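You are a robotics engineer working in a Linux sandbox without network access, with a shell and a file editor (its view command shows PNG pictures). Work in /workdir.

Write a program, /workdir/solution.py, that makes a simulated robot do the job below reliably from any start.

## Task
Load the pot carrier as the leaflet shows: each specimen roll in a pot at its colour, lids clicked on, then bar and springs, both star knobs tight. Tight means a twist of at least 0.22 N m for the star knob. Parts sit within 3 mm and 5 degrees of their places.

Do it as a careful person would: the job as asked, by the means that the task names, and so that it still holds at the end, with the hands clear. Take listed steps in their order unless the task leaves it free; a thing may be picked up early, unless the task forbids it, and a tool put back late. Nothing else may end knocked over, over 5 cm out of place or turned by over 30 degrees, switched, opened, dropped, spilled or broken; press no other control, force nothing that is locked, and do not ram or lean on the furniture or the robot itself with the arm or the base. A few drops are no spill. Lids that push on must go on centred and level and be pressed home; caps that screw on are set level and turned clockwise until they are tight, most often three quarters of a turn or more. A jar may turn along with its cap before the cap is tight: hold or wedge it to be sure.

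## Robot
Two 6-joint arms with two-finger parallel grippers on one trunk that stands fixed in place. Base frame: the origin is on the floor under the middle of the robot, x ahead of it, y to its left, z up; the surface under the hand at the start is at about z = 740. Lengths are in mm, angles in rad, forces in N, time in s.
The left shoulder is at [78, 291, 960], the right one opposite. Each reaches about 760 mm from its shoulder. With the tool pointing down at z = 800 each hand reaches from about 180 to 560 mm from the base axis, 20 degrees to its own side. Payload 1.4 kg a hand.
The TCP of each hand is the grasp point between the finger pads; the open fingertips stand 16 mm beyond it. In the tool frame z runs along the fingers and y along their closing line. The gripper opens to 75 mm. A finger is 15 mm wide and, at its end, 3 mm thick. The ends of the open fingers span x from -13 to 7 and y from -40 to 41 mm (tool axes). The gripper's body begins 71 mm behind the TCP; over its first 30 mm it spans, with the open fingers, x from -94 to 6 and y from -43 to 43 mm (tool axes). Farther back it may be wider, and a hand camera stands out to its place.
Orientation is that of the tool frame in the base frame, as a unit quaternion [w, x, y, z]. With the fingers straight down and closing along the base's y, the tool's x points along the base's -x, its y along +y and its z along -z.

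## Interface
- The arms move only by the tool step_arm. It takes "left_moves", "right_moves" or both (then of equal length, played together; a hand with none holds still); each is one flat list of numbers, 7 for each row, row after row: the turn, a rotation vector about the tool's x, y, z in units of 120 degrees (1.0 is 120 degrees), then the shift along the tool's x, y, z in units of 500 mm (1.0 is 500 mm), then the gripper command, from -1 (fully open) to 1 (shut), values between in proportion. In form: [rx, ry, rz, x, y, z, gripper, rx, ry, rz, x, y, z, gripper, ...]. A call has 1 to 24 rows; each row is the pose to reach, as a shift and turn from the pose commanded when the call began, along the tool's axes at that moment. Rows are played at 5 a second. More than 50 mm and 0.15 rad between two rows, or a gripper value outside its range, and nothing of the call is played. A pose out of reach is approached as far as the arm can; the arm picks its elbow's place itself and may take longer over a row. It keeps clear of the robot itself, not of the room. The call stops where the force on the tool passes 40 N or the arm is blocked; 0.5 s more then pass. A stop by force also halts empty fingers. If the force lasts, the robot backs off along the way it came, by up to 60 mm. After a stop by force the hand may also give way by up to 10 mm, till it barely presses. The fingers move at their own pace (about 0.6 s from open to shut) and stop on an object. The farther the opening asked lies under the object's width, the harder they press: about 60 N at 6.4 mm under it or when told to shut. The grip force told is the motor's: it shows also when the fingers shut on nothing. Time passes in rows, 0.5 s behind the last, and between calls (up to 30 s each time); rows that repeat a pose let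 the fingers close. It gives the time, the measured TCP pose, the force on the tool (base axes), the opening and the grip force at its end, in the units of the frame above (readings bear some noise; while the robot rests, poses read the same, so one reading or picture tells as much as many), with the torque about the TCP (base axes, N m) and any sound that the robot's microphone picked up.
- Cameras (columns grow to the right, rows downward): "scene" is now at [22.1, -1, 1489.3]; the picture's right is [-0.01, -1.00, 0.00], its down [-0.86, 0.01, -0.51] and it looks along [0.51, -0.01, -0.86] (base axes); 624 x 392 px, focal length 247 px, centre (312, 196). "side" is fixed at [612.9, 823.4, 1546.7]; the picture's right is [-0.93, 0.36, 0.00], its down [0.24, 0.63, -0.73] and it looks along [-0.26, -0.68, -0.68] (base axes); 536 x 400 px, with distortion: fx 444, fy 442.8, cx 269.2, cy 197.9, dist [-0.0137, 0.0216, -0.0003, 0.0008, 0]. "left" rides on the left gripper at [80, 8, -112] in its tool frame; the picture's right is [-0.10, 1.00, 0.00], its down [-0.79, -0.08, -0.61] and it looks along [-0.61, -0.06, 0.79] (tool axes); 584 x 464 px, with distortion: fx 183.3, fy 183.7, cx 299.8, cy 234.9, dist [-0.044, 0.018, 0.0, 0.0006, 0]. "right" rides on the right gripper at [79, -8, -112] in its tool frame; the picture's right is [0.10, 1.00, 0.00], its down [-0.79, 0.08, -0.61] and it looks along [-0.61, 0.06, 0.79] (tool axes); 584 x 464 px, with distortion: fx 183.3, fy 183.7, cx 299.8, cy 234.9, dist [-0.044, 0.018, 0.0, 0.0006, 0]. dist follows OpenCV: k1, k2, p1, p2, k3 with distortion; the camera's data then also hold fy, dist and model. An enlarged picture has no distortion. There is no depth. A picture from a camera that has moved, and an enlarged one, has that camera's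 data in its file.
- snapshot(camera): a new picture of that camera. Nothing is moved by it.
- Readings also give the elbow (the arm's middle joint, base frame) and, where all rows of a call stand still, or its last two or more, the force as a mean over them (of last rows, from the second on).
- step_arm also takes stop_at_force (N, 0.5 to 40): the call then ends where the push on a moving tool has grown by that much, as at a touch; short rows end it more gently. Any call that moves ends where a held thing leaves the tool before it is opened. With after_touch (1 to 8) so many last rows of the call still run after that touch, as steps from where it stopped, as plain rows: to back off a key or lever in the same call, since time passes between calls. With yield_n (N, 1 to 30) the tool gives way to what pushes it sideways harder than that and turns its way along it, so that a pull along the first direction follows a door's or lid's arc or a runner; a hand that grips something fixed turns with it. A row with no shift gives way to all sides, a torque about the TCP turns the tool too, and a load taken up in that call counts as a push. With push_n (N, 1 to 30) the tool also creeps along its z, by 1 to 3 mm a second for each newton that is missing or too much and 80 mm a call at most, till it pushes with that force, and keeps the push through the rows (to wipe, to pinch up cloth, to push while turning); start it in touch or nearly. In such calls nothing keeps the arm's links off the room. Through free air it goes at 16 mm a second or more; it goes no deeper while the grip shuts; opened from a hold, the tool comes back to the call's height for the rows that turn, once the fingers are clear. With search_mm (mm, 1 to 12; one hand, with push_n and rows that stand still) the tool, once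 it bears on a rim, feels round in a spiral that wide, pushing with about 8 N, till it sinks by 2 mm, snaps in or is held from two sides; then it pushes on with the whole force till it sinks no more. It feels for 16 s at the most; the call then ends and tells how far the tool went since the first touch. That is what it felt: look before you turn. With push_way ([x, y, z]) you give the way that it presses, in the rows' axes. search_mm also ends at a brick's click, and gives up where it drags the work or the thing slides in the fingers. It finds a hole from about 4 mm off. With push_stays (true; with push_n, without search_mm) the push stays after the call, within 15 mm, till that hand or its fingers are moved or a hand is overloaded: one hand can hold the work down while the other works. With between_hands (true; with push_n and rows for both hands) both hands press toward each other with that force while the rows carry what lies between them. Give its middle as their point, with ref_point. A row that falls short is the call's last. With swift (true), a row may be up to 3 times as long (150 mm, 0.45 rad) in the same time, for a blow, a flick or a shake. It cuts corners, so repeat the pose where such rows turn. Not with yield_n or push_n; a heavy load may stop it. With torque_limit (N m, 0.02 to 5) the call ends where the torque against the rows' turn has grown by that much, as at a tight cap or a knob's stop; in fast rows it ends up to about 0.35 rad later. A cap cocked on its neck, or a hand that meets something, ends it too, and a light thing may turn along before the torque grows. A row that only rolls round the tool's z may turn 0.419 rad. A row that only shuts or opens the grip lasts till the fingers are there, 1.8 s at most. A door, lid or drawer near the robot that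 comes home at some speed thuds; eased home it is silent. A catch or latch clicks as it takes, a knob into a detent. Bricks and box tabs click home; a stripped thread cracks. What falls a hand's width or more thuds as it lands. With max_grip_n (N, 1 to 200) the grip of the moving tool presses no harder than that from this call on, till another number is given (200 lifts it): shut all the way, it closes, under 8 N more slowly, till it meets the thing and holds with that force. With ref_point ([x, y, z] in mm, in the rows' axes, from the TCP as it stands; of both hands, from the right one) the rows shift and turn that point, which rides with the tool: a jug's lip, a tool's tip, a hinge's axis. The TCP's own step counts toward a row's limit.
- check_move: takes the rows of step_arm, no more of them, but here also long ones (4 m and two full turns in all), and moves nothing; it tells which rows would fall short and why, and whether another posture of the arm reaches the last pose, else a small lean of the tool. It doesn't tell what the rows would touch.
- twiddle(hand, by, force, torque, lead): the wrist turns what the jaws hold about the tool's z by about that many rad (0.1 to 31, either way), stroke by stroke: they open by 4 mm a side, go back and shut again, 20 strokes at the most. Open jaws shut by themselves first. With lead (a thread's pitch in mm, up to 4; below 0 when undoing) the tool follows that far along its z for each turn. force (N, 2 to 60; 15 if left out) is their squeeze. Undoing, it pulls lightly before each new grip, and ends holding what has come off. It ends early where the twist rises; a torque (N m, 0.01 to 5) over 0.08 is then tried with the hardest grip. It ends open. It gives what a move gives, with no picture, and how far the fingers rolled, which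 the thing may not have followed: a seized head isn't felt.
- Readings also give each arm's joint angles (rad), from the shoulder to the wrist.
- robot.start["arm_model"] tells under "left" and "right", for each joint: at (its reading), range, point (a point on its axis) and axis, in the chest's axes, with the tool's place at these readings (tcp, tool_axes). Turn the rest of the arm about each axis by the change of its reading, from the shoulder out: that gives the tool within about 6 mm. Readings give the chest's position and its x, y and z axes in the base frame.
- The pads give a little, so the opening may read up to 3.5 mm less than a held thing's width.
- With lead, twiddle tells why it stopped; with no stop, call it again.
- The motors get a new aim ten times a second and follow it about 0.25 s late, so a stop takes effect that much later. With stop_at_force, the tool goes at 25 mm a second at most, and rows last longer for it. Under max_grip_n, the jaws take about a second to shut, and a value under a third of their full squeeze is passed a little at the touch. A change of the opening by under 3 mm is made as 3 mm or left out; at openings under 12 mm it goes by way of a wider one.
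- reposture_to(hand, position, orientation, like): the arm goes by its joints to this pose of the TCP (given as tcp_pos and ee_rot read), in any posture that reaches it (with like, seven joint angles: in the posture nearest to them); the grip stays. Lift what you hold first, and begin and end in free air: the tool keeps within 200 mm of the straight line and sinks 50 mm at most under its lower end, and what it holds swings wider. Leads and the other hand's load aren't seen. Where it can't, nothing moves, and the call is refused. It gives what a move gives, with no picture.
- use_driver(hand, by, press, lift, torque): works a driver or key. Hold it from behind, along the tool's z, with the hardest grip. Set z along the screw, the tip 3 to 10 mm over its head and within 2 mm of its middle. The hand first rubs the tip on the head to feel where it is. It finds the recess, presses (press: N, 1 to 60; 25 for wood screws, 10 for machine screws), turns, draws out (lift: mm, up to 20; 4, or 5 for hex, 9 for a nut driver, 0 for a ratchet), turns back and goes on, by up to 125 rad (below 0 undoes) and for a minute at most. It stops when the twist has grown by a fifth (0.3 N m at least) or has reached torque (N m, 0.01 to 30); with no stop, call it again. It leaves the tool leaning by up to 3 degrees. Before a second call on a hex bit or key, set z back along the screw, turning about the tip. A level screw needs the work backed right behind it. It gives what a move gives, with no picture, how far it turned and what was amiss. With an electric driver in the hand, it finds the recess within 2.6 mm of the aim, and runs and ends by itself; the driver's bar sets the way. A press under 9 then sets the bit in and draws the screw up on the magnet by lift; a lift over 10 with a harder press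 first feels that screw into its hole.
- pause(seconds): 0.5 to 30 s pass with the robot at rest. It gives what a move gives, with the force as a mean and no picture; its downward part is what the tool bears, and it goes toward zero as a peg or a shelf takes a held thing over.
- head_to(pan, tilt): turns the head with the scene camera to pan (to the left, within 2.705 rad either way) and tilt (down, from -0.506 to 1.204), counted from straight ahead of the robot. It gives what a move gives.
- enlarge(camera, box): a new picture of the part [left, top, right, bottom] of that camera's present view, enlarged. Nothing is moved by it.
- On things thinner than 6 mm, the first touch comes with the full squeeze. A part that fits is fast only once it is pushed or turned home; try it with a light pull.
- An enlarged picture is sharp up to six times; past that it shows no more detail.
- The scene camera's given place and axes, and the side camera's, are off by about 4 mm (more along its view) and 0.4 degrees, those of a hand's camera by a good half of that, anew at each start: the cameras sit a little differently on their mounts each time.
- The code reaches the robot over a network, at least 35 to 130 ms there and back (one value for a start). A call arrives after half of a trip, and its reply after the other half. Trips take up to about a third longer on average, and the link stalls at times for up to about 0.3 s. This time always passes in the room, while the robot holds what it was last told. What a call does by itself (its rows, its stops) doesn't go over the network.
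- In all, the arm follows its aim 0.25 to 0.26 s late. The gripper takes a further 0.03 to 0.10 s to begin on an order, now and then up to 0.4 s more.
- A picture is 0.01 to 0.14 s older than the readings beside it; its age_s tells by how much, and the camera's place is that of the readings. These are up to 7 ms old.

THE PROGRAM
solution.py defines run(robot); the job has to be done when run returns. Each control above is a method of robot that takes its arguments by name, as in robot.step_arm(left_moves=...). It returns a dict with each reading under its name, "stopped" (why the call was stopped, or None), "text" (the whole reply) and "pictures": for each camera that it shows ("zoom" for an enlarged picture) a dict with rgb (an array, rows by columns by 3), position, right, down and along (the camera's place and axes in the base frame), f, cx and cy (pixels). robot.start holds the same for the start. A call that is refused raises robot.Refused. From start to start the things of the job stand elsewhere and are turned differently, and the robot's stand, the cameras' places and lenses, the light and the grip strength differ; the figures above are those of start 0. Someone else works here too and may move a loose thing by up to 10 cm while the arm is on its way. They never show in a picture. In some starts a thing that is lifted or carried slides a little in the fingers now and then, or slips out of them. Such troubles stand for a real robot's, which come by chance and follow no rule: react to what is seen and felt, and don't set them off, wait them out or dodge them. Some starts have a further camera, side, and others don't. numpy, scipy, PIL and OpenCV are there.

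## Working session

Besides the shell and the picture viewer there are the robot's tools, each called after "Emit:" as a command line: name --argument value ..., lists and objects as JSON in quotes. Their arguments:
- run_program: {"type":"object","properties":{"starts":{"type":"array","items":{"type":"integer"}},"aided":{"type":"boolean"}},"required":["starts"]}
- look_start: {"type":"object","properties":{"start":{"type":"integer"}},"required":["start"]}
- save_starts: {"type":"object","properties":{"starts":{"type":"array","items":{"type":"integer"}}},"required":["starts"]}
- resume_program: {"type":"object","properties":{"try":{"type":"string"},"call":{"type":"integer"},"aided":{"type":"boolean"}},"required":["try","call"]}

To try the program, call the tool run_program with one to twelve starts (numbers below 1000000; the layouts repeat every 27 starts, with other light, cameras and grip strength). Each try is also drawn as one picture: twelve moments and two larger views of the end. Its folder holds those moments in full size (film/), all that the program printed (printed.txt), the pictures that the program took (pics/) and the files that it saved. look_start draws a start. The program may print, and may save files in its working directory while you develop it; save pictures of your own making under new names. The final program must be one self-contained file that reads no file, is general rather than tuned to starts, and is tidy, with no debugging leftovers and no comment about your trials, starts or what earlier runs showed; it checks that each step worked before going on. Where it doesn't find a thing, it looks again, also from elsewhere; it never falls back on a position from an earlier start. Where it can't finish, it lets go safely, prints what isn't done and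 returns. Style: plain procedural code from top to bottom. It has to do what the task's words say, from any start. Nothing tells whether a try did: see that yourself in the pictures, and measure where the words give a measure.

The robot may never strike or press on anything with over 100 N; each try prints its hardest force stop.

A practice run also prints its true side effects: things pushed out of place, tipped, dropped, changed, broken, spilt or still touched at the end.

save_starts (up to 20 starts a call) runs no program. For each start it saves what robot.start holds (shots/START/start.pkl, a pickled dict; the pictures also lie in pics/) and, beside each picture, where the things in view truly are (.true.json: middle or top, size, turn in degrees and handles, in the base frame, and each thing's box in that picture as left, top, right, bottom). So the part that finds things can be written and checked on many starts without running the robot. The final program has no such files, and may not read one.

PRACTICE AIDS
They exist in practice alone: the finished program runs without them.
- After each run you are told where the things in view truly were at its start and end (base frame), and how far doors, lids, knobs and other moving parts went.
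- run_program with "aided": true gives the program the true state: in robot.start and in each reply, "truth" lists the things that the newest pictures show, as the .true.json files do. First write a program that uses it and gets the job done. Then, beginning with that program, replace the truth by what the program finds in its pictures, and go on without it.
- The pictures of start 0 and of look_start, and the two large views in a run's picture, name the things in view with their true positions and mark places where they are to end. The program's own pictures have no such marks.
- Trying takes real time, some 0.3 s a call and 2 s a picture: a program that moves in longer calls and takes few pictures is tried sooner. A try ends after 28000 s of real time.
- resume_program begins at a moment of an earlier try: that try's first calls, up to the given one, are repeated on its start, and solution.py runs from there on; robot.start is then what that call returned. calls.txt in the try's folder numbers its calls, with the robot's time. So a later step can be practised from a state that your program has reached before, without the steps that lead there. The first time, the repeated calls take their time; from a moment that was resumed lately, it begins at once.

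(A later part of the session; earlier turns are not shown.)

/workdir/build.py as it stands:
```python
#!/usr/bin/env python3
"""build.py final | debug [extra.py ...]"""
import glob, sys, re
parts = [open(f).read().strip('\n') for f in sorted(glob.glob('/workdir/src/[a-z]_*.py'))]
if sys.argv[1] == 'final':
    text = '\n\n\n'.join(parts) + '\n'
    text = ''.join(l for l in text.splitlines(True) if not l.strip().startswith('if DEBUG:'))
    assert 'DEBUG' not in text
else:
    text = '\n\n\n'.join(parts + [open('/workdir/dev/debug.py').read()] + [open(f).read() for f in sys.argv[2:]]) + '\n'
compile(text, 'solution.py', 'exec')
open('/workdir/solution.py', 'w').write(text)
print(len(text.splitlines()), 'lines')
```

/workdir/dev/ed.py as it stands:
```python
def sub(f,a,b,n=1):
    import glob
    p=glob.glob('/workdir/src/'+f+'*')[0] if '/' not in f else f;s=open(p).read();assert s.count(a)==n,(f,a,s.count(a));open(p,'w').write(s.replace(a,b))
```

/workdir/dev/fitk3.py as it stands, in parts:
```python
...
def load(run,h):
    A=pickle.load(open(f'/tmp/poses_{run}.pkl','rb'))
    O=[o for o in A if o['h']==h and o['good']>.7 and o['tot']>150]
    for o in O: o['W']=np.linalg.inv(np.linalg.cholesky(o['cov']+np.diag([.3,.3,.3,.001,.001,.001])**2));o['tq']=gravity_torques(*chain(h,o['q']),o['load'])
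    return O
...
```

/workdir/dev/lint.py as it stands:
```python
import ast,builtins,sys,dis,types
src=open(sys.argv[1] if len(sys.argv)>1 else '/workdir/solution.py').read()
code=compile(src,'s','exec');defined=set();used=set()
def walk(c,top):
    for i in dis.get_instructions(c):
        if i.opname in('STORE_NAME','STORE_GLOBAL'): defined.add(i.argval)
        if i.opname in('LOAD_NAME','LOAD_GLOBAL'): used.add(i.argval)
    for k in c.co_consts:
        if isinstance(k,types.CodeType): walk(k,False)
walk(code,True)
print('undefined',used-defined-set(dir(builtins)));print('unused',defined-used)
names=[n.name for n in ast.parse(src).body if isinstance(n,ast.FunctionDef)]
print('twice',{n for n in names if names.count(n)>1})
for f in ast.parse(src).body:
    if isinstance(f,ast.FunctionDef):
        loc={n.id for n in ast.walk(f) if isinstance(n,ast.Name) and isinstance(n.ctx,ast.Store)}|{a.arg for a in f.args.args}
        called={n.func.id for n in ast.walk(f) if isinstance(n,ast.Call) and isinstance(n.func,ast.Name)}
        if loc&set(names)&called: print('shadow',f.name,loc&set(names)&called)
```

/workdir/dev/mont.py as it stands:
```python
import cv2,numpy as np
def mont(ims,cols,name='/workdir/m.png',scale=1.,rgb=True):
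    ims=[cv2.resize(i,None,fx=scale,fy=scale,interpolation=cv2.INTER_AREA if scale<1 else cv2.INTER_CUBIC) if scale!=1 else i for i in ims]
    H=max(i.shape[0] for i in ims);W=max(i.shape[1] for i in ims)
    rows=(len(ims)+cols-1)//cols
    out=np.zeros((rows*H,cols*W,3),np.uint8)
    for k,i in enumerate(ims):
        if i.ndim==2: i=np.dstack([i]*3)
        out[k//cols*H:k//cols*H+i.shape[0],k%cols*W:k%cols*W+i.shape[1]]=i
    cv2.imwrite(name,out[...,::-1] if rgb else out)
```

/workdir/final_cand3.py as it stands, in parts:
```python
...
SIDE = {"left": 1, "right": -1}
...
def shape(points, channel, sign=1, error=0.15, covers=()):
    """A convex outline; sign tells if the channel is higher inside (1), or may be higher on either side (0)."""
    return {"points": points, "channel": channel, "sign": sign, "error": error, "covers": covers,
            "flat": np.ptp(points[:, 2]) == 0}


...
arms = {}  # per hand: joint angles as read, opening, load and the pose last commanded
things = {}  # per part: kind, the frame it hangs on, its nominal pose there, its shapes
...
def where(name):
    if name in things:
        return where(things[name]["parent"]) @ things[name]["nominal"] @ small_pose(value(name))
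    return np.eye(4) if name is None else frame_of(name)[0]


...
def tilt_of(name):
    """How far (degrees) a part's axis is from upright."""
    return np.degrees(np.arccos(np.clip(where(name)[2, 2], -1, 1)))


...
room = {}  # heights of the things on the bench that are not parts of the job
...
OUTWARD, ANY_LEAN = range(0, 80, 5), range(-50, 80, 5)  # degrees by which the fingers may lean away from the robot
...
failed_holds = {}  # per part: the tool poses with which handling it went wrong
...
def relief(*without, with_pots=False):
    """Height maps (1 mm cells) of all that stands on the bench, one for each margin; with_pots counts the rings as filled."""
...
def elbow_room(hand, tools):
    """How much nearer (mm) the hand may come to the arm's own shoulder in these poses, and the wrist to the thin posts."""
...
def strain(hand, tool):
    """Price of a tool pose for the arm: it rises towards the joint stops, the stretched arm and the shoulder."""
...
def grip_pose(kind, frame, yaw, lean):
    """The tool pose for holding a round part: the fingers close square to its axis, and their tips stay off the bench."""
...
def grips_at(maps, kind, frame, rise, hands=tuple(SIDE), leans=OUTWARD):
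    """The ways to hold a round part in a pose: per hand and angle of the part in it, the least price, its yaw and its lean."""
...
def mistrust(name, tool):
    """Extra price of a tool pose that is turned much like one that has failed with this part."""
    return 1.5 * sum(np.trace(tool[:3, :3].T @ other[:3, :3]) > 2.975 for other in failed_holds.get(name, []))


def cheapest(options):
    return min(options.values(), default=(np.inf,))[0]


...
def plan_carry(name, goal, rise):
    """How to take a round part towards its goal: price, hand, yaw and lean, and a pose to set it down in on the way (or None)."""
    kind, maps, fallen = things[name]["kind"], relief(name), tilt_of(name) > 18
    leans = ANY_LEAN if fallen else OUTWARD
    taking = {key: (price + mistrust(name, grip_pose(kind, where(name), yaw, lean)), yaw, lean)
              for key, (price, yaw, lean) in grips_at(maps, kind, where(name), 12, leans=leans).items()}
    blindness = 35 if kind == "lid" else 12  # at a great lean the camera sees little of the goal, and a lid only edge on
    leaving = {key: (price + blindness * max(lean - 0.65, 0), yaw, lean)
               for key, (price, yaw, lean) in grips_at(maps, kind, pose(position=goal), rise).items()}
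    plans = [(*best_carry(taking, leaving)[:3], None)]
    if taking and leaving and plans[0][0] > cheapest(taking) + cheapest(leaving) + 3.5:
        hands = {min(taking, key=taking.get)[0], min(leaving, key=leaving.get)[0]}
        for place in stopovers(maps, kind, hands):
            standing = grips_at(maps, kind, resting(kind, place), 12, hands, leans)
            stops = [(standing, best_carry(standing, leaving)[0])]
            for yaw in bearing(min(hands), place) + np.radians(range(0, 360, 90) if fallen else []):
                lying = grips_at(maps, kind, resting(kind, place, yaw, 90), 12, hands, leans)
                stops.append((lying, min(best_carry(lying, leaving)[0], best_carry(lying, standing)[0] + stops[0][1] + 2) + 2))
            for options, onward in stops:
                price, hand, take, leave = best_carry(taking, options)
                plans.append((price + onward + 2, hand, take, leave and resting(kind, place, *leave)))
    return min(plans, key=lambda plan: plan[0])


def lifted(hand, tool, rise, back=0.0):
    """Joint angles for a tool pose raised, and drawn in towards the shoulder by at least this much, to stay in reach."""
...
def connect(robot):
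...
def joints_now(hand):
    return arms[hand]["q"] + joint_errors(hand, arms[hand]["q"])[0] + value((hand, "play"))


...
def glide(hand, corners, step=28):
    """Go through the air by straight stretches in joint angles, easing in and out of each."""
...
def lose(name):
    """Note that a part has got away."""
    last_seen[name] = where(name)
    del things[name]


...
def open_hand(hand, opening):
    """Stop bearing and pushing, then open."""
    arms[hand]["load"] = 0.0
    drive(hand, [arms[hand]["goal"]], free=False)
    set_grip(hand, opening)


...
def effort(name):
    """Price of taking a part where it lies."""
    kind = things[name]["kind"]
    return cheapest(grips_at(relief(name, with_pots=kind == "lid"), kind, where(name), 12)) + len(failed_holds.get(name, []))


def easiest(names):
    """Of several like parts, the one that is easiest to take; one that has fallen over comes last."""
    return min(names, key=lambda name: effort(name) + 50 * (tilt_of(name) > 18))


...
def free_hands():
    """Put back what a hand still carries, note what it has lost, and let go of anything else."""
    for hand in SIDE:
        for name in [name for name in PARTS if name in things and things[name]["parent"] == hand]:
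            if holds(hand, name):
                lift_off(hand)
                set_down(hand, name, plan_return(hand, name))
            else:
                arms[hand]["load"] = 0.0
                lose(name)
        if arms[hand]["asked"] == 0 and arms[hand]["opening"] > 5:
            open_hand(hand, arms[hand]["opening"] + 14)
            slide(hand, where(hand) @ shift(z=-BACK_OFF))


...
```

```bash
cd /workdir; grep -n "CRASH" -A14 runs/035_start239/log.txt | head -18 | cut -c1-200; echo; grep -n "MISHAP\|fetch\|placed\|low way\|found\|left the tool" runs/035_start237/log.txt | cut -c1-240 | head -24; echo; grep -n "MISHAP\|fetch lid 2\|drag\|lid off\|found\| side " runs/035_start243/log.txt | cut -c1-220 | head -40
```

```text
1:MISHAP unsupported operand type(s) for -: 'NoneType' and 'float' 0.0 {'call': 0, 'pic': 0} CRASH Traceback (most recent call last):
2-  File "solution.py", line 2412, in run
3-    survey()
4-    ~~~~~~^^
5-  File "solution.py", line 1801, in survey
6-    park(hand)
7-    ~~~~^^^^^^
8-  File "solution.py", line 1650, in park
9-    glide(hand, [lifted(hand, where(hand), max(1010 - where(hand)[2, 3], 0)), np.r_[q[0], goal[1:]], goal])
10-    ~~~~~^^^^^^^^^^^^^^^^^^^^^^^^^^^^^^^^^^^^^^^^^^^^^^^^^^^^^^^^^^^^^^^^^^^^^^^^^^^^^^^^^^^^^^^^^^^^^^^^^^
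11-  File "solution.py", line 1500, in glide
12-    if np.abs(second - first).max() > 0.01:
13-              ~~~~~~~^~~~~~~
14-TypeError: unsupported operand type(s) for -: 'NoneType' and 'float'
15-
16:MISHAP unsupported operand type(s) for -: 'NoneType' and 'float' 0.0 {'call': 0, 'pic': 0} CRASH Traceback (most recent call last):
17-  File "solution.py", line 2412, in run
18-    survey()

16:fetch pot 1 [469.61 375.94 780.  ] 0 0.48 left [ 0. 30.] False
27:   low way [92, 92, 92, 96, 104, 104, 104, 104, 104, 92, 92, 92, 92, 104, 113, 122, 121, 120]
28:   call 80 t 145.1 left 24 {} F [-1.4, -0.3, -1.6] M [-0.01, -0.08, 0.09] w 1.9 39.6 stopped in row 8 (left hand): the held thing left the tool; the commanded pose is now the measured one []
29:MISHAP the left arm was stopped on its way (stopped in row 8 (left hand): the held thing left the tool; the commanded pose is now the measured one) 145.1 {'call': 34, 'pic': 46} 
31:  found pot 1 (array([212.21, 219.19, 763.  ]), 90) [461.82 315.19 766.01]
36:  found pot 1 (array([206.7 ,   6.65, 763.  ]), 90) [212.22 179.19 763.  ]
37:fetch pot 2 [465.99 465.21 780.  ] 0 0.48 left [ 0. 30.] False
47:   low way [93, 93, 93, 93, 93, 93, 97, 105, 105, 105, 105, 105, 105, 93, 93, 93, 105, 111, 123, 123, 121]
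57:placed pot 2 True [-0.04  0.44  0.  ] [0. 0. 0.] 234.5
59:fetch pot 3 [592.53 230.78 780.  ] 0 0.35 left [ 0. 25.] False
69:   low way [87, 93, 93, 93, 105, 105, 105, 123, 123, 121, 121]
79:placed pot 3 True [0.3 0.3 0. ] [0. 0. 0.] 276.6
81:fetch pot 4 [705.01 440.53 780.  ] 0 2.33 left [ 0. 40.] False
91:   low way [93, 93, 93, 93, 93, 93, 93, 93, 93, 93, 93, 105, 123, 123, 121]
108:placed pot 4 True [-0.55  0.05  0.  ] [0. 0. 0.] 339.6
110:fetch pot 1 [206.7    6.92 763.  ] 90 inf None None False
111:MISHAP the pot 1 is out of reach 339.6 {'call': 111, 'pic': 103} 
113:fetch pot 1 [211.51   7.38 763.  ] 90 inf None None False
114:MISHAP the pot 1 is out of reach 358.0 {'call': 115, 'pic': 110} 
115:fetch pot 1 [212.15   7.26 763.  ] 90 inf None None False
116:MISHAP the pot 1 is out of reach 358.0 {'call': 115, 'pic': 117} 
117:fetch pot 1 [212.21   7.56 763.  ] 90 inf None None False
118:MISHAP the pot 1 is out of reach 358.0 {'call': 115, 'pic': 124} 
119:fetch pot 1 [212.22   7.73 763.  ] 90 inf None None False

16:   drag plan 4.05 (array([-12.58, -68.86,   0.  ]), 'behind', 35, 'tilt', np.float64(45.0), array([ 30.,  80., -50., -72., -15.,  74.]))
21:MISHAP the lid 2 is not where it was 109.4 {'call': 22, 'pic': 44} 
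23:  found lid 2 (array([717.27, -21.27, 748.  ]), 0) [680.82 -78.56 740.  ]
24:   drag plan 6.45 (array([ -4.89, -39.7 ,   0.  ]), 'behind', 36, 'tilt', np.float64(60.0), array([ 25.,  82., -42., -99., -13., -98.]))
30:   dragged [ -6.   -35.34  -0.03] tip [ 3.46 35.39 14.04]
32:   lid off by [ 0.96 -1.35]
58:   drag plan 8.62 (array([ -4.93, -29.59,   0.  ]), 'behind', 35, 'tilt', np.float64(60.0), array([ 31.,  86., -51., -92., -20.,  78.]))
65:   dragged [ -7.49 -15.47  -2.9 ] tip [ 1.08 31.25  4.16]
67:   lid off by [ 12.3  -14.88]
92:   drag plan 7.72 (array([-20.65, -97.84,   0.  ]), 'behind', 8, 'tilt', np.float64(50.0), array([ 15.,  81., -54., -71.,  25.,  67.]))
99:   dragged [-30.53 -95.52 -14.34] tip [ 1.13  7.28 19.83]
101:MISHAP the lid 2 is not where it was 432.3 {'call': 130, 'pic': 103} 
103:  found lid 2 (array([716.94, -85.74, 748.  ]), 0) [ 688.18 -176.09  740.  ]
104:   drag plan 8.84 (array([-21.16, -33.95,   0.  ]), 'behind', 8, 'tilt', np.float64(50.0), array([ 21.,  80., -52., -77.,  -2.,  43.]))
110:   dragged [-28.86 -36.13 -13.73] tip [ 3.46  6.09 18.82]
112:   lid off by [26.23 33.01]
136:   drag plan 8.56 (array([-20.83, -97.81,   0.  ]), 'behind', 8, 'tilt', np.float64(50.0), array([ 15.,  80., -53., -71.,  25.,  67.]))
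143:   dragged [-29.68 -93.36 -14.37] tip [ 1.27  9.19 19.73]
145:MISHAP the lid 2 is not where it was 610.7 {'call': 183, 'pic': 140} 
147:  found lid 2 (array([716.1 , -87.37, 748.  ]), 0) [ 687.68 -175.73  740.  ]
267:   side 1.01
294:   side 1.0
368:   side 1.02
404:fetch lid 2 [715.94 -87.41 748.  ] 0 inf None None False
405:   drag plan 5.12 (array([ -27.12, -127.14,    0.  ]), 'behind', 7, 'tilt', np.float64(60.0), array([ 11.,  82., -51., -77.,  44.,  78.]))
411:   dragged [ -25.16 -121.14    0.71] tip [ 0.18  7.1  20.39]
413:   lid off by [ 0.47 -2.7 ]
414:fetch lid 2 [ 692.44 -205.18  748.  ] 0 3.85 right [ 0. 40.] False
415:   drag plan 0.78 (array([-39.56,  -5.93,   0.  ]), 'behind', 37, 'tilt', np.float64(40.0), array([   7.,   73.,  -38.,  -73.,   -9., -101.]))
421:   dragged [-36.56  -5.13   0.76] tip [34.16  4.78 12.5 ]
423:   lid off by [-2.32 -0.4 ]
424:fetch lid 2 [ 654.26 -210.58  748.  ] 0 1.47 right [ 0. 30.] False
425:   drag plan 0.56 (array([-35.13, -19.12,   0.  ]), 'behind', 36, 'tilt', np.float64(65.0), array([  -3.,   74.,  -20., -111.,   38.,  -69.]))
431:   dragged [-33.52 -18.1   -0.62] tip [31.04 17.49 17.11]
433:   lid off by [-1.45  0.25]
434:fetch lid 2 [ 620.8  -227.17  748.  ] 0 0.87 right [-12.  25.] False
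435:   drag plan 0.41 (array([-35.51, -18.41,   0.  ]), 'behind', 36, 'tilt', np.float64(65.0), array([  -2.,   64.,    7., -133.,   23.,  -79.]))
441:   dragged [-34.41 -16.8   -0.07] tip [31.48 16.85 15.97]
443:   lid off by [-1.46 -0.74]
444:fetch lid 2 [ 586.92 -243.42  748.  ] 0 0.81 right [24. 25.] False
```

View /workdir/runs/035_start237/film.png

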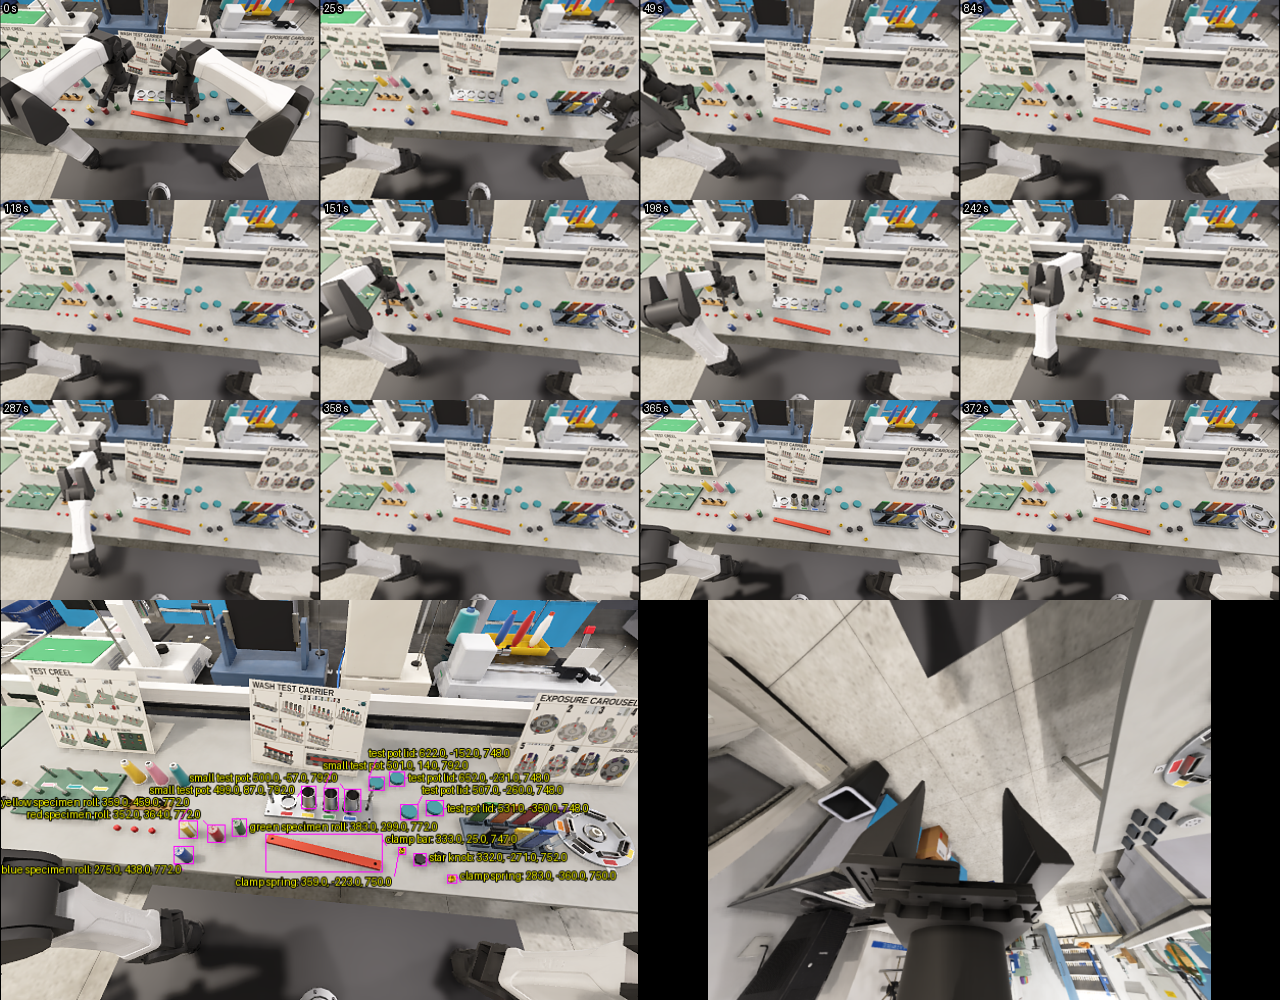

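```bash
cd /workdir && sed -n 16,36p runs/035_start237/log.txt | cut -c1-230; ls runs/035_start237/film; python3 - <<'EOF'
import cv2,glob,numpy as np
fs=sorted(glob.glob('/workdir/runs/035_start237/film/*'))
im=cv2.imread(fs[5]);print(im.shape)
h,w=im.shape[:2]
a=cv2.resize(im[int(h*.2):int(h*.75),int(w*.03):int(w*.45)],None,fx=3,fy=3,interpolation=cv2.INTER_CUBIC)
b=cv2.imread('/workdir/runs/035_start237/f046.jpg');b=cv2.resize(b,(int(b.shape[1]*a.shape[0]/b.shape[0]),a.shape[0]))
cv2.imwrite('/workdir/m.png',np.hstack([a,b]))
EOF
grep -h "left the tool" runs/03[345]*/log.txt | grep call | sed 's/.* w \([0-9.]* [0-9.]*\) stopped.*/\1/' | tr '\n' ';'
```

```text
fetch pot 1 [469.61 375.94 780.  ] 0 0.48 left [ 0. 30.] False
   way 0.5 [[381.0, 3.0, 934.0], [382.0, 3.0, 988.0], [-67.0, -517.0, 1003.0], [-67.0, -517.0, 1003.0]]
   way 0.48 [[-65.0, 517.0, 1003.0], [-65.0, 517.0, 1003.0], [431.0, 370.0, 962.0], [430.0, 369.0, 872.0]]
   look 40 {'pot 1': (1.0, 0.99)}
   head 42 {}
   look 44 {'pot 1': (1.0, 1.0)}
   settle 0 0.72
   look 46 {'pot 1': (1.0, 0.83)}
   settle 3 0.57
   call 78 t 140.3 left 6 {'max_grip_n': 45} F [0.3, 0.2, 0.6] M [-0.03, 0.05, -0.01] w 45.4 46.0 None []
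   yaw -24 0.04
   low way [92, 92, 92, 96, 104, 104, 104, 104, 104, 92, 92, 92, 92, 104, 113, 122, 121, 120]
   call 80 t 145.1 left 24 {} F [-1.4, -0.3, -1.6] M [-0.01, -0.08, 0.09] w 1.9 39.6 stopped in row 8 (left hand): the held thing left the tool; the commanded pose is now the measured one []
MISHAP the left arm was stopped on its way (stopped in row 8 (left hand): the held thing left the tool; the commanded pose is now the measured one) 145.1 {'call': 34, 'pic': 46} 
   way 0.46 [[442.0, 314.0, 836.0], [442.0, 314.0, 923.0], [-67.0, 517.0, 1003.0], [-67.0, 517.0, 1003.0]]
  found pot 1 (array([212.21, 219.19, 763.  ]), 90) [461.82 315.19 766.01]
  inspect [212.21 219.19 763.  ]
   way 0.46 [[-67.0, 518.0, 1002.0], [-67.0, 518.0, 1002.0], [213.0, 99.0, 921.0], [213.0, 99.0, 921.0]]
   call 91 t 169.2 left 24 {} F [-1.4, -0.3, -0.5] M [-0.05, -0.04, 0.0] w 74.9 0.0 None ['heard: thud']
   way 0.46 [[212.0, 100.0, 923.0], [212.0, 100.0, 923.0], [305.0, 272.0, 921.0], [305.0, 272.0, 921.0]]
  found pot 1 (array([206.7 ,   6.65, 763.  ]), 90) [212.22 179.19 763.  ]
00_0s.png
01_25s.png
02_49s.png
03_84s.png
04_118s.png
05_151s.png
06_198s.png
07_242s.png
08_287s.png
09_358s.png
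10_365s.png
11_372s.png
(400, 640, 3)
0.0 15.5;MISHAP the left arm was stopped on its way (stopped in row 16 (left hand): the held thing left the tool; the commanded pose is now the measured one) 144.8 {'call': 32, 'pic': 46} ;0.0 42.2;MISHAP the right arm was stopped on its way (stopped in row 5 (right hand): the held thing left the tool; the commanded pose is now the measured one) 1780.9 {'call': 792, 'pic': 395} ;13.8 0.0;MISHAP the left arm was stopped on its way (stopped in row 5 (left hand): the held thing left the tool; the commanded pose is now the measured one) 304.1 {'call': 102, 'pic': 92} ;14.2 0.0;MISHAP the left arm was stopped on its way (stopped in row 7 (left hand): the held thing left the tool; the commanded pose is now the measured one) 146.8 {'call': 32, 'pic': 46} ;0.0 10.2;MISHAP the left arm was stopped on its way (stopped in row 6 (left hand): the held thing left the tool; the commanded pose is now the measured one) 455.3 {'call': 138, 'pic': 138} ;0.0 40.6;7.3 0.1;4.8 0.0;MISHAP the left arm was stopped on its way (stopped in row 19 (left hand): the held thing left the tool; the commanded pose is now the measured one) 239.4 {'call': 78, 'pic': 76} ;0.0 41.8;MISHAP the right arm was stopped on its way (stopped in row 22 (right hand): the held thing left the tool; the commanded pose is now the measured one) 1142.9 {'call': 495, 'pic': 295} ;1.9 39.6;MISHAP the left arm was stopped on its way (stopped in row 8 (left hand): the held thing left the tool; the commanded pose is now the measured one) 145.1 {'call': 34, 'pic': 46} ;11.4 0.1;MISHAP the right arm was stopped on its way (stopped in row 23 (right hand): the held thing left the tool; the commanded pose is now the measured one) 1148.0 {'call': 449, 'pic': 287} ;
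```

View /workdir/m.png

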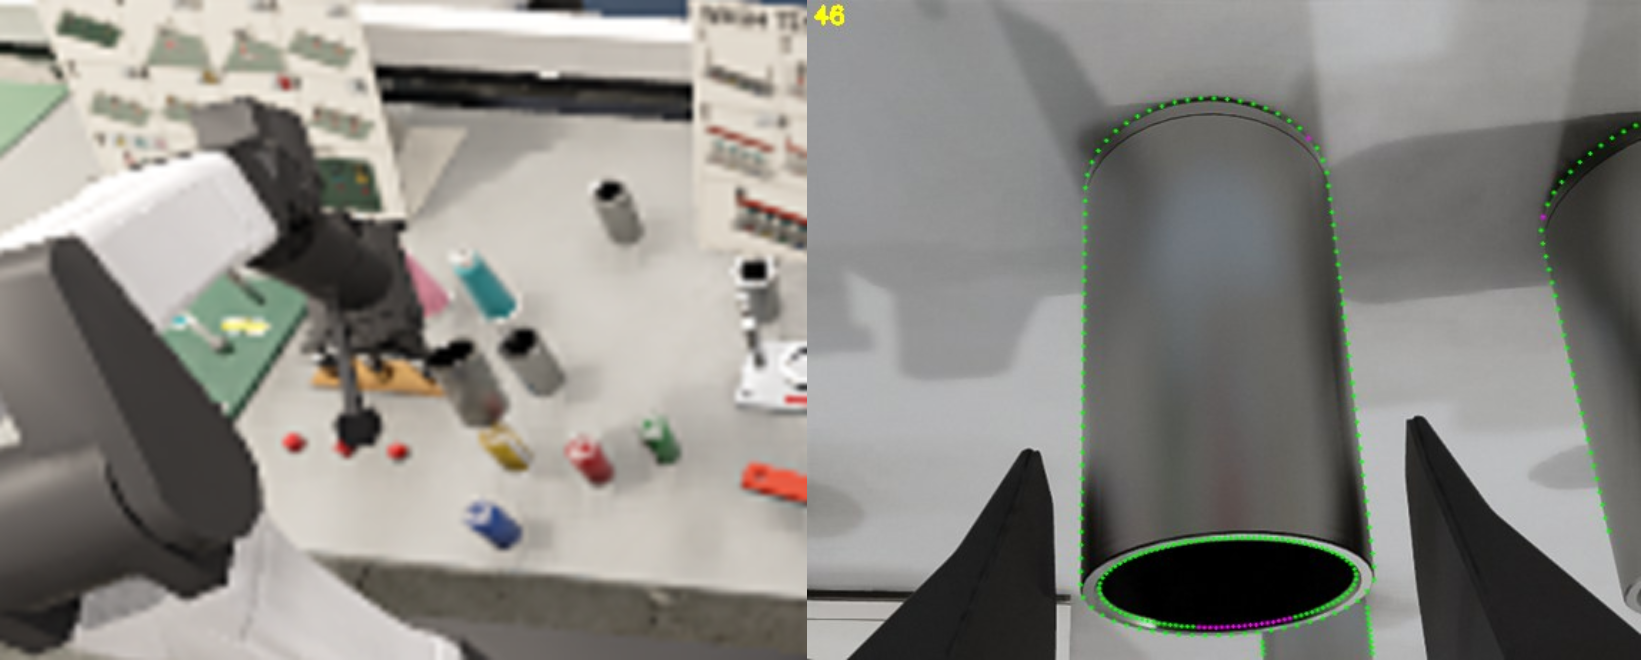

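Emit:
save_starts --starts '[239]'

```text
shots/239: start.pkl, pics/000_scene.true.json, pics/000_right.true.json, pics/000_left.true.json, pics/000_side.true.json
```

```bash
cd /workdir/dev && cat > t31.py <<'EOF'
from lib import *
import types
rows=[]
for d in sorted(glob.glob('/workdir/shots/*/start.pkl'),key=lambda p:int(p.split('/')[3])):
    S=pickle.load(open(d,'rb'));room.clear();connect(types.SimpleNamespace(start=S))
    out=[]
    for h in SIDE:
        T=where(h);q=joints_now(h);L=lifted(h,T,max(1010-T[2,3],0))
        out.append((T[:3,3].round().tolist(),np.degrees(q).round().tolist(),round(strain(h,T),1),round(elbow_room(h,T)),L is not None))
    s=int(d.split('/')[3])
    if s in(239,23,7,0) or not all(o[-1] for o in out): print(s,out)
    rows.append([o[0][2] for o in out]+[o[3] for o in out]+[o[2] for o in out])
print(np.min(rows,0),np.max(rows,0))
EOF
python3 t31.py
```

```text
0 [([298.0, 153.0, 1022.0], [-28.0, 11.0, -7.0, -4.0, 0.0, 28.0], inf, 100, True), ([279.0, -437.0, 1020.0], [-27.0, 6.0, -1.0, -5.0, -1.0, 27.0], 1.0, 79, True)]
7 [([255.0, 386.0, 1021.0], [20.0, -3.0, 8.0, -5.0, -0.0, -20.0], 1.0, 28, True), ([398.0, -302.0, 884.0], [-0.0, 28.0, 3.0, -30.0, -0.0, 0.0], 0, 141, True)]
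23 [([255.0, 301.0, 1022.0], [0.0, -6.0, 11.0, -5.0, 0.0, -0.0], inf, -3, False), ([395.0, -301.0, 883.0], [-0.0, 28.0, 3.0, -29.0, -0.0, 0.0], 0, 139, True)]
239 [([248.0, 356.0, 1022.0], [13.0, -6.0, 11.0, -5.0, 0.0, -13.0], inf, 5, False), ([395.0, -301.0, 884.0], [-0.0, 28.0, 3.0, -29.0, -0.0, 0.0], 0, 139, True)]
[1018.   883.    -3.    42.     0.9    0. ] [1022. 1023.  157.  149.   inf   inf]
```

```bash
cd /workdir && cat > /tmp/ed16.py <<'EOF'
exec(open('dev/ed.py').read())
sub('g_survey', '''        glide(hand, [lifted(hand, where(hand), max(1010 - where(hand)[2, 3], 0)), np.r_[q[0], goal[1:]], goal])
''', '''        raised = lifted(hand, where(hand), max(1010 - where(hand)[2, 3], 0))
        glide(hand, [q if raised is None else raised, np.r_[q[0], goal[1:]], goal])
''')
sub('i_job', '''    """Price of taking a part where it lies."""
    kind = things[name]["kind"]
    return cheapest(grips_at(relief(name, with_pots=kind == "lid"), kind, where(name), 12)) + len(failed_holds.get(name, []))
''', '''    """Price of taking a part where it lies."""
    return cheapest(ways_to_take(name, relief(name, with_pots=things[name]["kind"] == "lid"), OUTWARD))
''')
sub('i_job', '''    """Of several like parts, the one that is easiest to take; one that has fallen over comes last."""
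    return min(names, key=lambda name: effort(name) + 50 * (tilt_of(name) > 18))
''', '''    """Of several like parts, the one that is easiest to take; one that has fallen over comes last."""
    return min(names, key=lambda name: effort(name) + len(failed_holds.get(name, [])) + 50 * (tilt_of(name) > 18))
''')
sub('e_plan', '''def cheapest(options):''', '''def ways_to_take(name, maps, leans):
    """The ways to hold a round part where it lies; those that have failed before are dearer."""
    kind = things[name]["kind"]
    return {key: (price + mistrust(name, grip_pose(kind, where(name), yaw, lean)), yaw, lean)
            for key, (price, yaw, lean) in grips_at(maps, kind, where(name), 12, leans=leans).items()}


def cheapest(options):''')
sub('e_plan', '''    taking = {key: (price + mistrust(name, grip_pose(kind, where(name), yaw, lean)), yaw, lean)
              for key, (price, yaw, lean) in grips_at(maps, kind, where(name), 12, leans=leans).items()}
''', '''    taking = ways_to_take(name, maps, leans)
''')
sub('i_job', '''    """Put back what a hand still carries, note what it has lost, and let go of anything else."""''',
 '''    """Put back what a hand still carries, note what it has lost, and let go of anything else, be it only a rim caught by chance."""''')
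sub('i_job', '''                arms[hand]["load"] = 0.0
                lose(name)
        if arms[hand]["asked"] == 0 and arms[hand]["opening"] > 5:''', '''                open_hand(hand, arms[hand]["opening"] + 10)
                lose(name)
        if arms[hand]["asked"] == 0 and arms[hand]["opening"] > 0.8:''')
EOF
python3 /tmp/ed16.py && ./build.py final && python3 dev/lint.py && sed -n 1,140p src/d_search.py
```

```text
2389 lines
undefined set()
unused {'run'}
twice set()
# ----------------------------------------------------------------------------
# Searching the bench for parts whose place is not known
# ----------------------------------------------------------------------------

CELL = 3.0
BENCH = np.stack(np.meshgrid(np.arange(0, 1050, CELL), np.arange(-810, 930, CELL), indexing="ij"), -1)
SPOT = {"pot": (20, 79), "lid": (27, 10), "roll": (17, 35), "spring": (9, 10), "knob": (17, 20)}  # radius, height
FILL = {"pot": 0.55, "lid": 0.3, "roll": 0.15, "spring": 0.1, "knob": 0.5}  # least strength of the channel inside the outline
PROOF = {"carrier": 0.87, "bar": 0.7, "pot": 0.8, "lid": 0.75, "roll": 0.55, "spring": 0.9, "knob": 0.89}  # least share of it found
BENCH_FRONT = -235.0  # nearer to the robot than this, counted from the carrier, the pictures show the floor

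room = {}  # heights of the things on the bench that are not parts of the job


def from_above(views, name, height):
    """A channel of these pictures, laid out on the bench's grid at a height over it; NaN where none shows it."""
    cells = np.dstack([BENCH, np.full(BENCH.shape[:2], TABLE + height)])
    total, weight = np.zeros(BENCH.shape[:2]), np.zeros(BENCH.shape[:2])
    for view in views:
        local = apply(inverse(camera_frame(view)[0]), cells)
        pixels = to_pixels(view, local)
        sharpness = view["focal"][0] / np.maximum(local[..., 2], 45)
        seen = in_picture(view, pixels) & (local[..., 2] > 45) & (sharpness > 0.2) & (sample_at(robot_mask(view), pixels) == 0)
        total += seen * sharpness**4 * sample_at(channel(view, name), pixels)
        weight += seen * sharpness**4
    return np.where(weight > 0, total / np.maximum(weight, 1e-9), np.nan).astype(np.float32)


def spots(views, name, radius, height, least, near=(0, 0), reach=np.inf):
    """Places within reach of another where a channel shows a patch of about this radius, the clearest first."""
    image = from_above(views, name, height)
    known = np.isfinite(image).astype(np.float32)
    inner, outer = (cv2.GaussianBlur(np.nan_to_num(image), (0, 0), width * radius / CELL)
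                    / np.maximum(cv2.GaussianBlur(known, (0, 0), width * radius / CELL), 0.01) for width in (0.55, 1.3))
    strength = (inner - outer) * known
    peaks = (strength > least) & (strength == cv2.dilate(strength, np.ones((5, 5)))) & (np.linalg.norm(BENCH - near[:2], axis=-1) < reach)
    return BENCH[peaks][np.argsort(-strength[peaks])]


def carrier_guesses(views):
    """Poses and label colours for which three or four coloured patches stand in a row like the labels."""
    patches = [(colour, place) for colour in COLOURS for place in spots(views, colour, 10, PLATE_TOP, 0.03)[:20]]
    guesses = []
    for (_, first), (_, second) in itertools.permutations(patches, 2):
        span, along = np.linalg.norm(second - first), unit(second - first)
        steps = round(span / 72)
        if steps not in (2, 3) or abs(span - 72 * steps) > 9 or along[0] * first[1] - along[1] * first[0] < 0:
            continue
        for start in range(4 - steps):
            slots = (first + second) / 2 + np.outer(np.arange(4) - start - steps / 2, 72 * along)
            nearest = [min((np.linalg.norm(place - slot), colour) for colour, place in patches) for slot in slots]
            colours = [colour if miss < 9 else None for miss, colour in nearest]
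            absent = [colour for colour in COLOURS if colour not in colours]
            if len(absent) == colours.count(None) < 2:
                frame = on_bench(slots.mean(0), np.arctan2(along[1], along[0])) @ shift(y=-LABEL_Y)
                guesses.append((len(absent), frame, [colour or absent[0] for colour in colours]))
    return [guess[1:] for guess in sorted(guesses, key=lambda guess: guess[0])[:12]]


def bar_guesses(views):
    """The poses at which a red strip as long as the bar stands out most."""
    image = np.nan_to_num(from_above(views, "red", 10))
    offsets = np.stack(np.meshgrid(*[np.arange(-68, 69) * CELL] * 2, indexing="ij"), -1)
    best = []
    for yaw in np.radians(np.arange(-180, 0, 2)):
        along, across = np.abs(offsets @ turn(2, yaw)[:2, :2]).transpose(2, 0, 1)
        inside, around = (along < 182) & (across < 14), (along < 200) & (across < 30)
        kernel = (inside / inside.sum() - 0.7 * (around & ~inside) / (around & ~inside).sum()).astype(np.float32)
        strength = cv2.filter2D(np.minimum(image, 0.35), -1, kernel, borderType=cv2.BORDER_CONSTANT)
        best.append((strength.max(), on_bench(BENCH.reshape(-1, 2)[strength.argmax()], yaw)))
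    return [(frame, ()) for _, frame in sorted(best, key=lambda entry: -entry[0])[:2]]


def colour_at(view, pixels):
    """The strength and the name of the colour that shows most at these pixels."""
    return max((np.percentile(sample_at(channel(view, colour), pixels), 70), colour) for colour in COLOURS)


def slide_to_fit(view, name, spread):
    """Slide a part over the bench to where its first outline fits a picture best; returns that fit's score and pose."""
    for line in visible_outlines(view, [name])[:1]:
        if len(line["depth"]) > 0.5 * line["total"]:
            slope = line["slopes"].mean(0)[:2].T
            move, score = best_move(view, line, slope @ slope.T * spread**2)
            inside = (line["pixels"] + line["pixels"].mean(0)) / 2 + move
            score *= min(1.0, 0.55 + 0.5 * len(line["depth"]) / line["total"])
            filling, least = (line["shape"]["channel"], FILL[things[name]["kind"]]) if line["shape"]["sign"] else ("strange", 0.3)
            score *= min(1.0, np.median(sample_at(channel(view, filling), inside)) / least)
            if things[name]["kind"] == "roll":
                outside = line["pixels"] + move + line["normals"] * (3 + 6 * view["focal"][0] / line["depth"].mean())
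                score -= 0.5 * np.mean(sample_at(channel(view, "busy"), outside) > 0.22)
                score *= colour_at(view, inside)[1] in things[name]["colours"]
            return score, shift(*np.linalg.solve(slope, move)) @ where(name)
    return 0.0, where(name)


def mark_strange(view):
    """Give a picture a channel for all that is neither plain bench nor a known part."""
    known, camera = np.zeros(view["size"][::-1], np.uint8), inverse(camera_frame(view)[0])
    for name in things:
        for solid in things[name]["solids"]:
            paint(known, view, apply(camera @ where(name), corners_of(solid, 3)))
    view["channels"]["strange"] = np.clip(np.maximum(channel(view, "busy"), channel(view, "dark")), 0, 0.5) * (known == 0)


def best_views(views, place, count):
    """The pictures that show a place largest and are not hidden there."""
    ranked = []
    for number, view in enumerate(views):
        local = apply(inverse(camera_frame(view)[0]), [place])
        pixels, sharpness = to_pixels(view, local), view["focal"][0] / max(local[0, 2], 45)
        if local[0, 2] > 45 and in_picture(view, pixels).all() and sample_at(robot_mask(view), pixels)[0] == 0:
            ranked.append((sharpness * (1 if in_picture(view, pixels, 35 * sharpness).all() else 0.5), number))
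    return [views[number] for _, number in sorted(ranked, reverse=True)[:count]]


def part_guesses(views, name, near, spread, tilt):
    """The poses at which the outline of a round part at this tilt fits best, with a liking for those near a place."""
    kind, scored = things[name]["kind"], []
    if tilt == 0:
        places = spots(views, things[name]["shapes"][0]["channel"], *SPOT[kind], 0.03, near, 1.7 * spread)[:40]
    else:
        places = spots(views, "strange" if kind == "pot" else things[name]["shapes"][0]["channel"], 1.3 * SIZE[kind][0], SIZE[kind][0], 0.03, near, 1.7 * spread)
        places = [place for place in places if clutter_round(place) < 0.4 and clutter_round(place, (5, 12)) < 0.9][:12]
    for place in places:
        for view, yaw in itertools.product(best_views(views, [*place, TABLE + 20], 2), np.radians(range(0, 360, 15) if tilt % 180 else [0])):
            put(name, None, resting(kind, place, yaw, tilt), np.zeros(6))
            if stands_free(name):
                score, frame = slide_to_fit(view, name, 6 if tilt == 0 else 0.5 * SIZE[kind][0])
                scored.append((score - 0.4 * max(np.linalg.norm(place - near[:2]) / spread - 1, 0) - 0.3 * clutter_round(place), frame))
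    scored.sort(key=lambda entry: -entry[0])
    if DEBUG: VERBOSE and log('  guesses', name, tilt, [(round(float(s), 2), f[:2, 3].round().tolist()) for s, f in scored[:8]])
    return [(frame, things[name]["colours"]) for score, frame in scored[:10 if tilt % 180 else 4] if score > (0.3 if tilt else 0.44)]


def try_guess(views, name):
    """Fit a part to the pictures; returns the share of its main outline that is found, and the evidence of all its outlines."""
    shares = np.reshape([fit_view(view, [name])[name] for view in views], (-1, 2))
    evidence = sum((line["good"].sum() - 0.4 * len(line["good"])) / line["total"] for view in views for line in view["lines"])
    return shares.prod(1).sum() / max(shares[:, 0].sum(), 0.6), evidence
```

```bash
cd /workdir && cp solution.py final_cand4.py && ./build.py debug
```

```text
2500 lines
```

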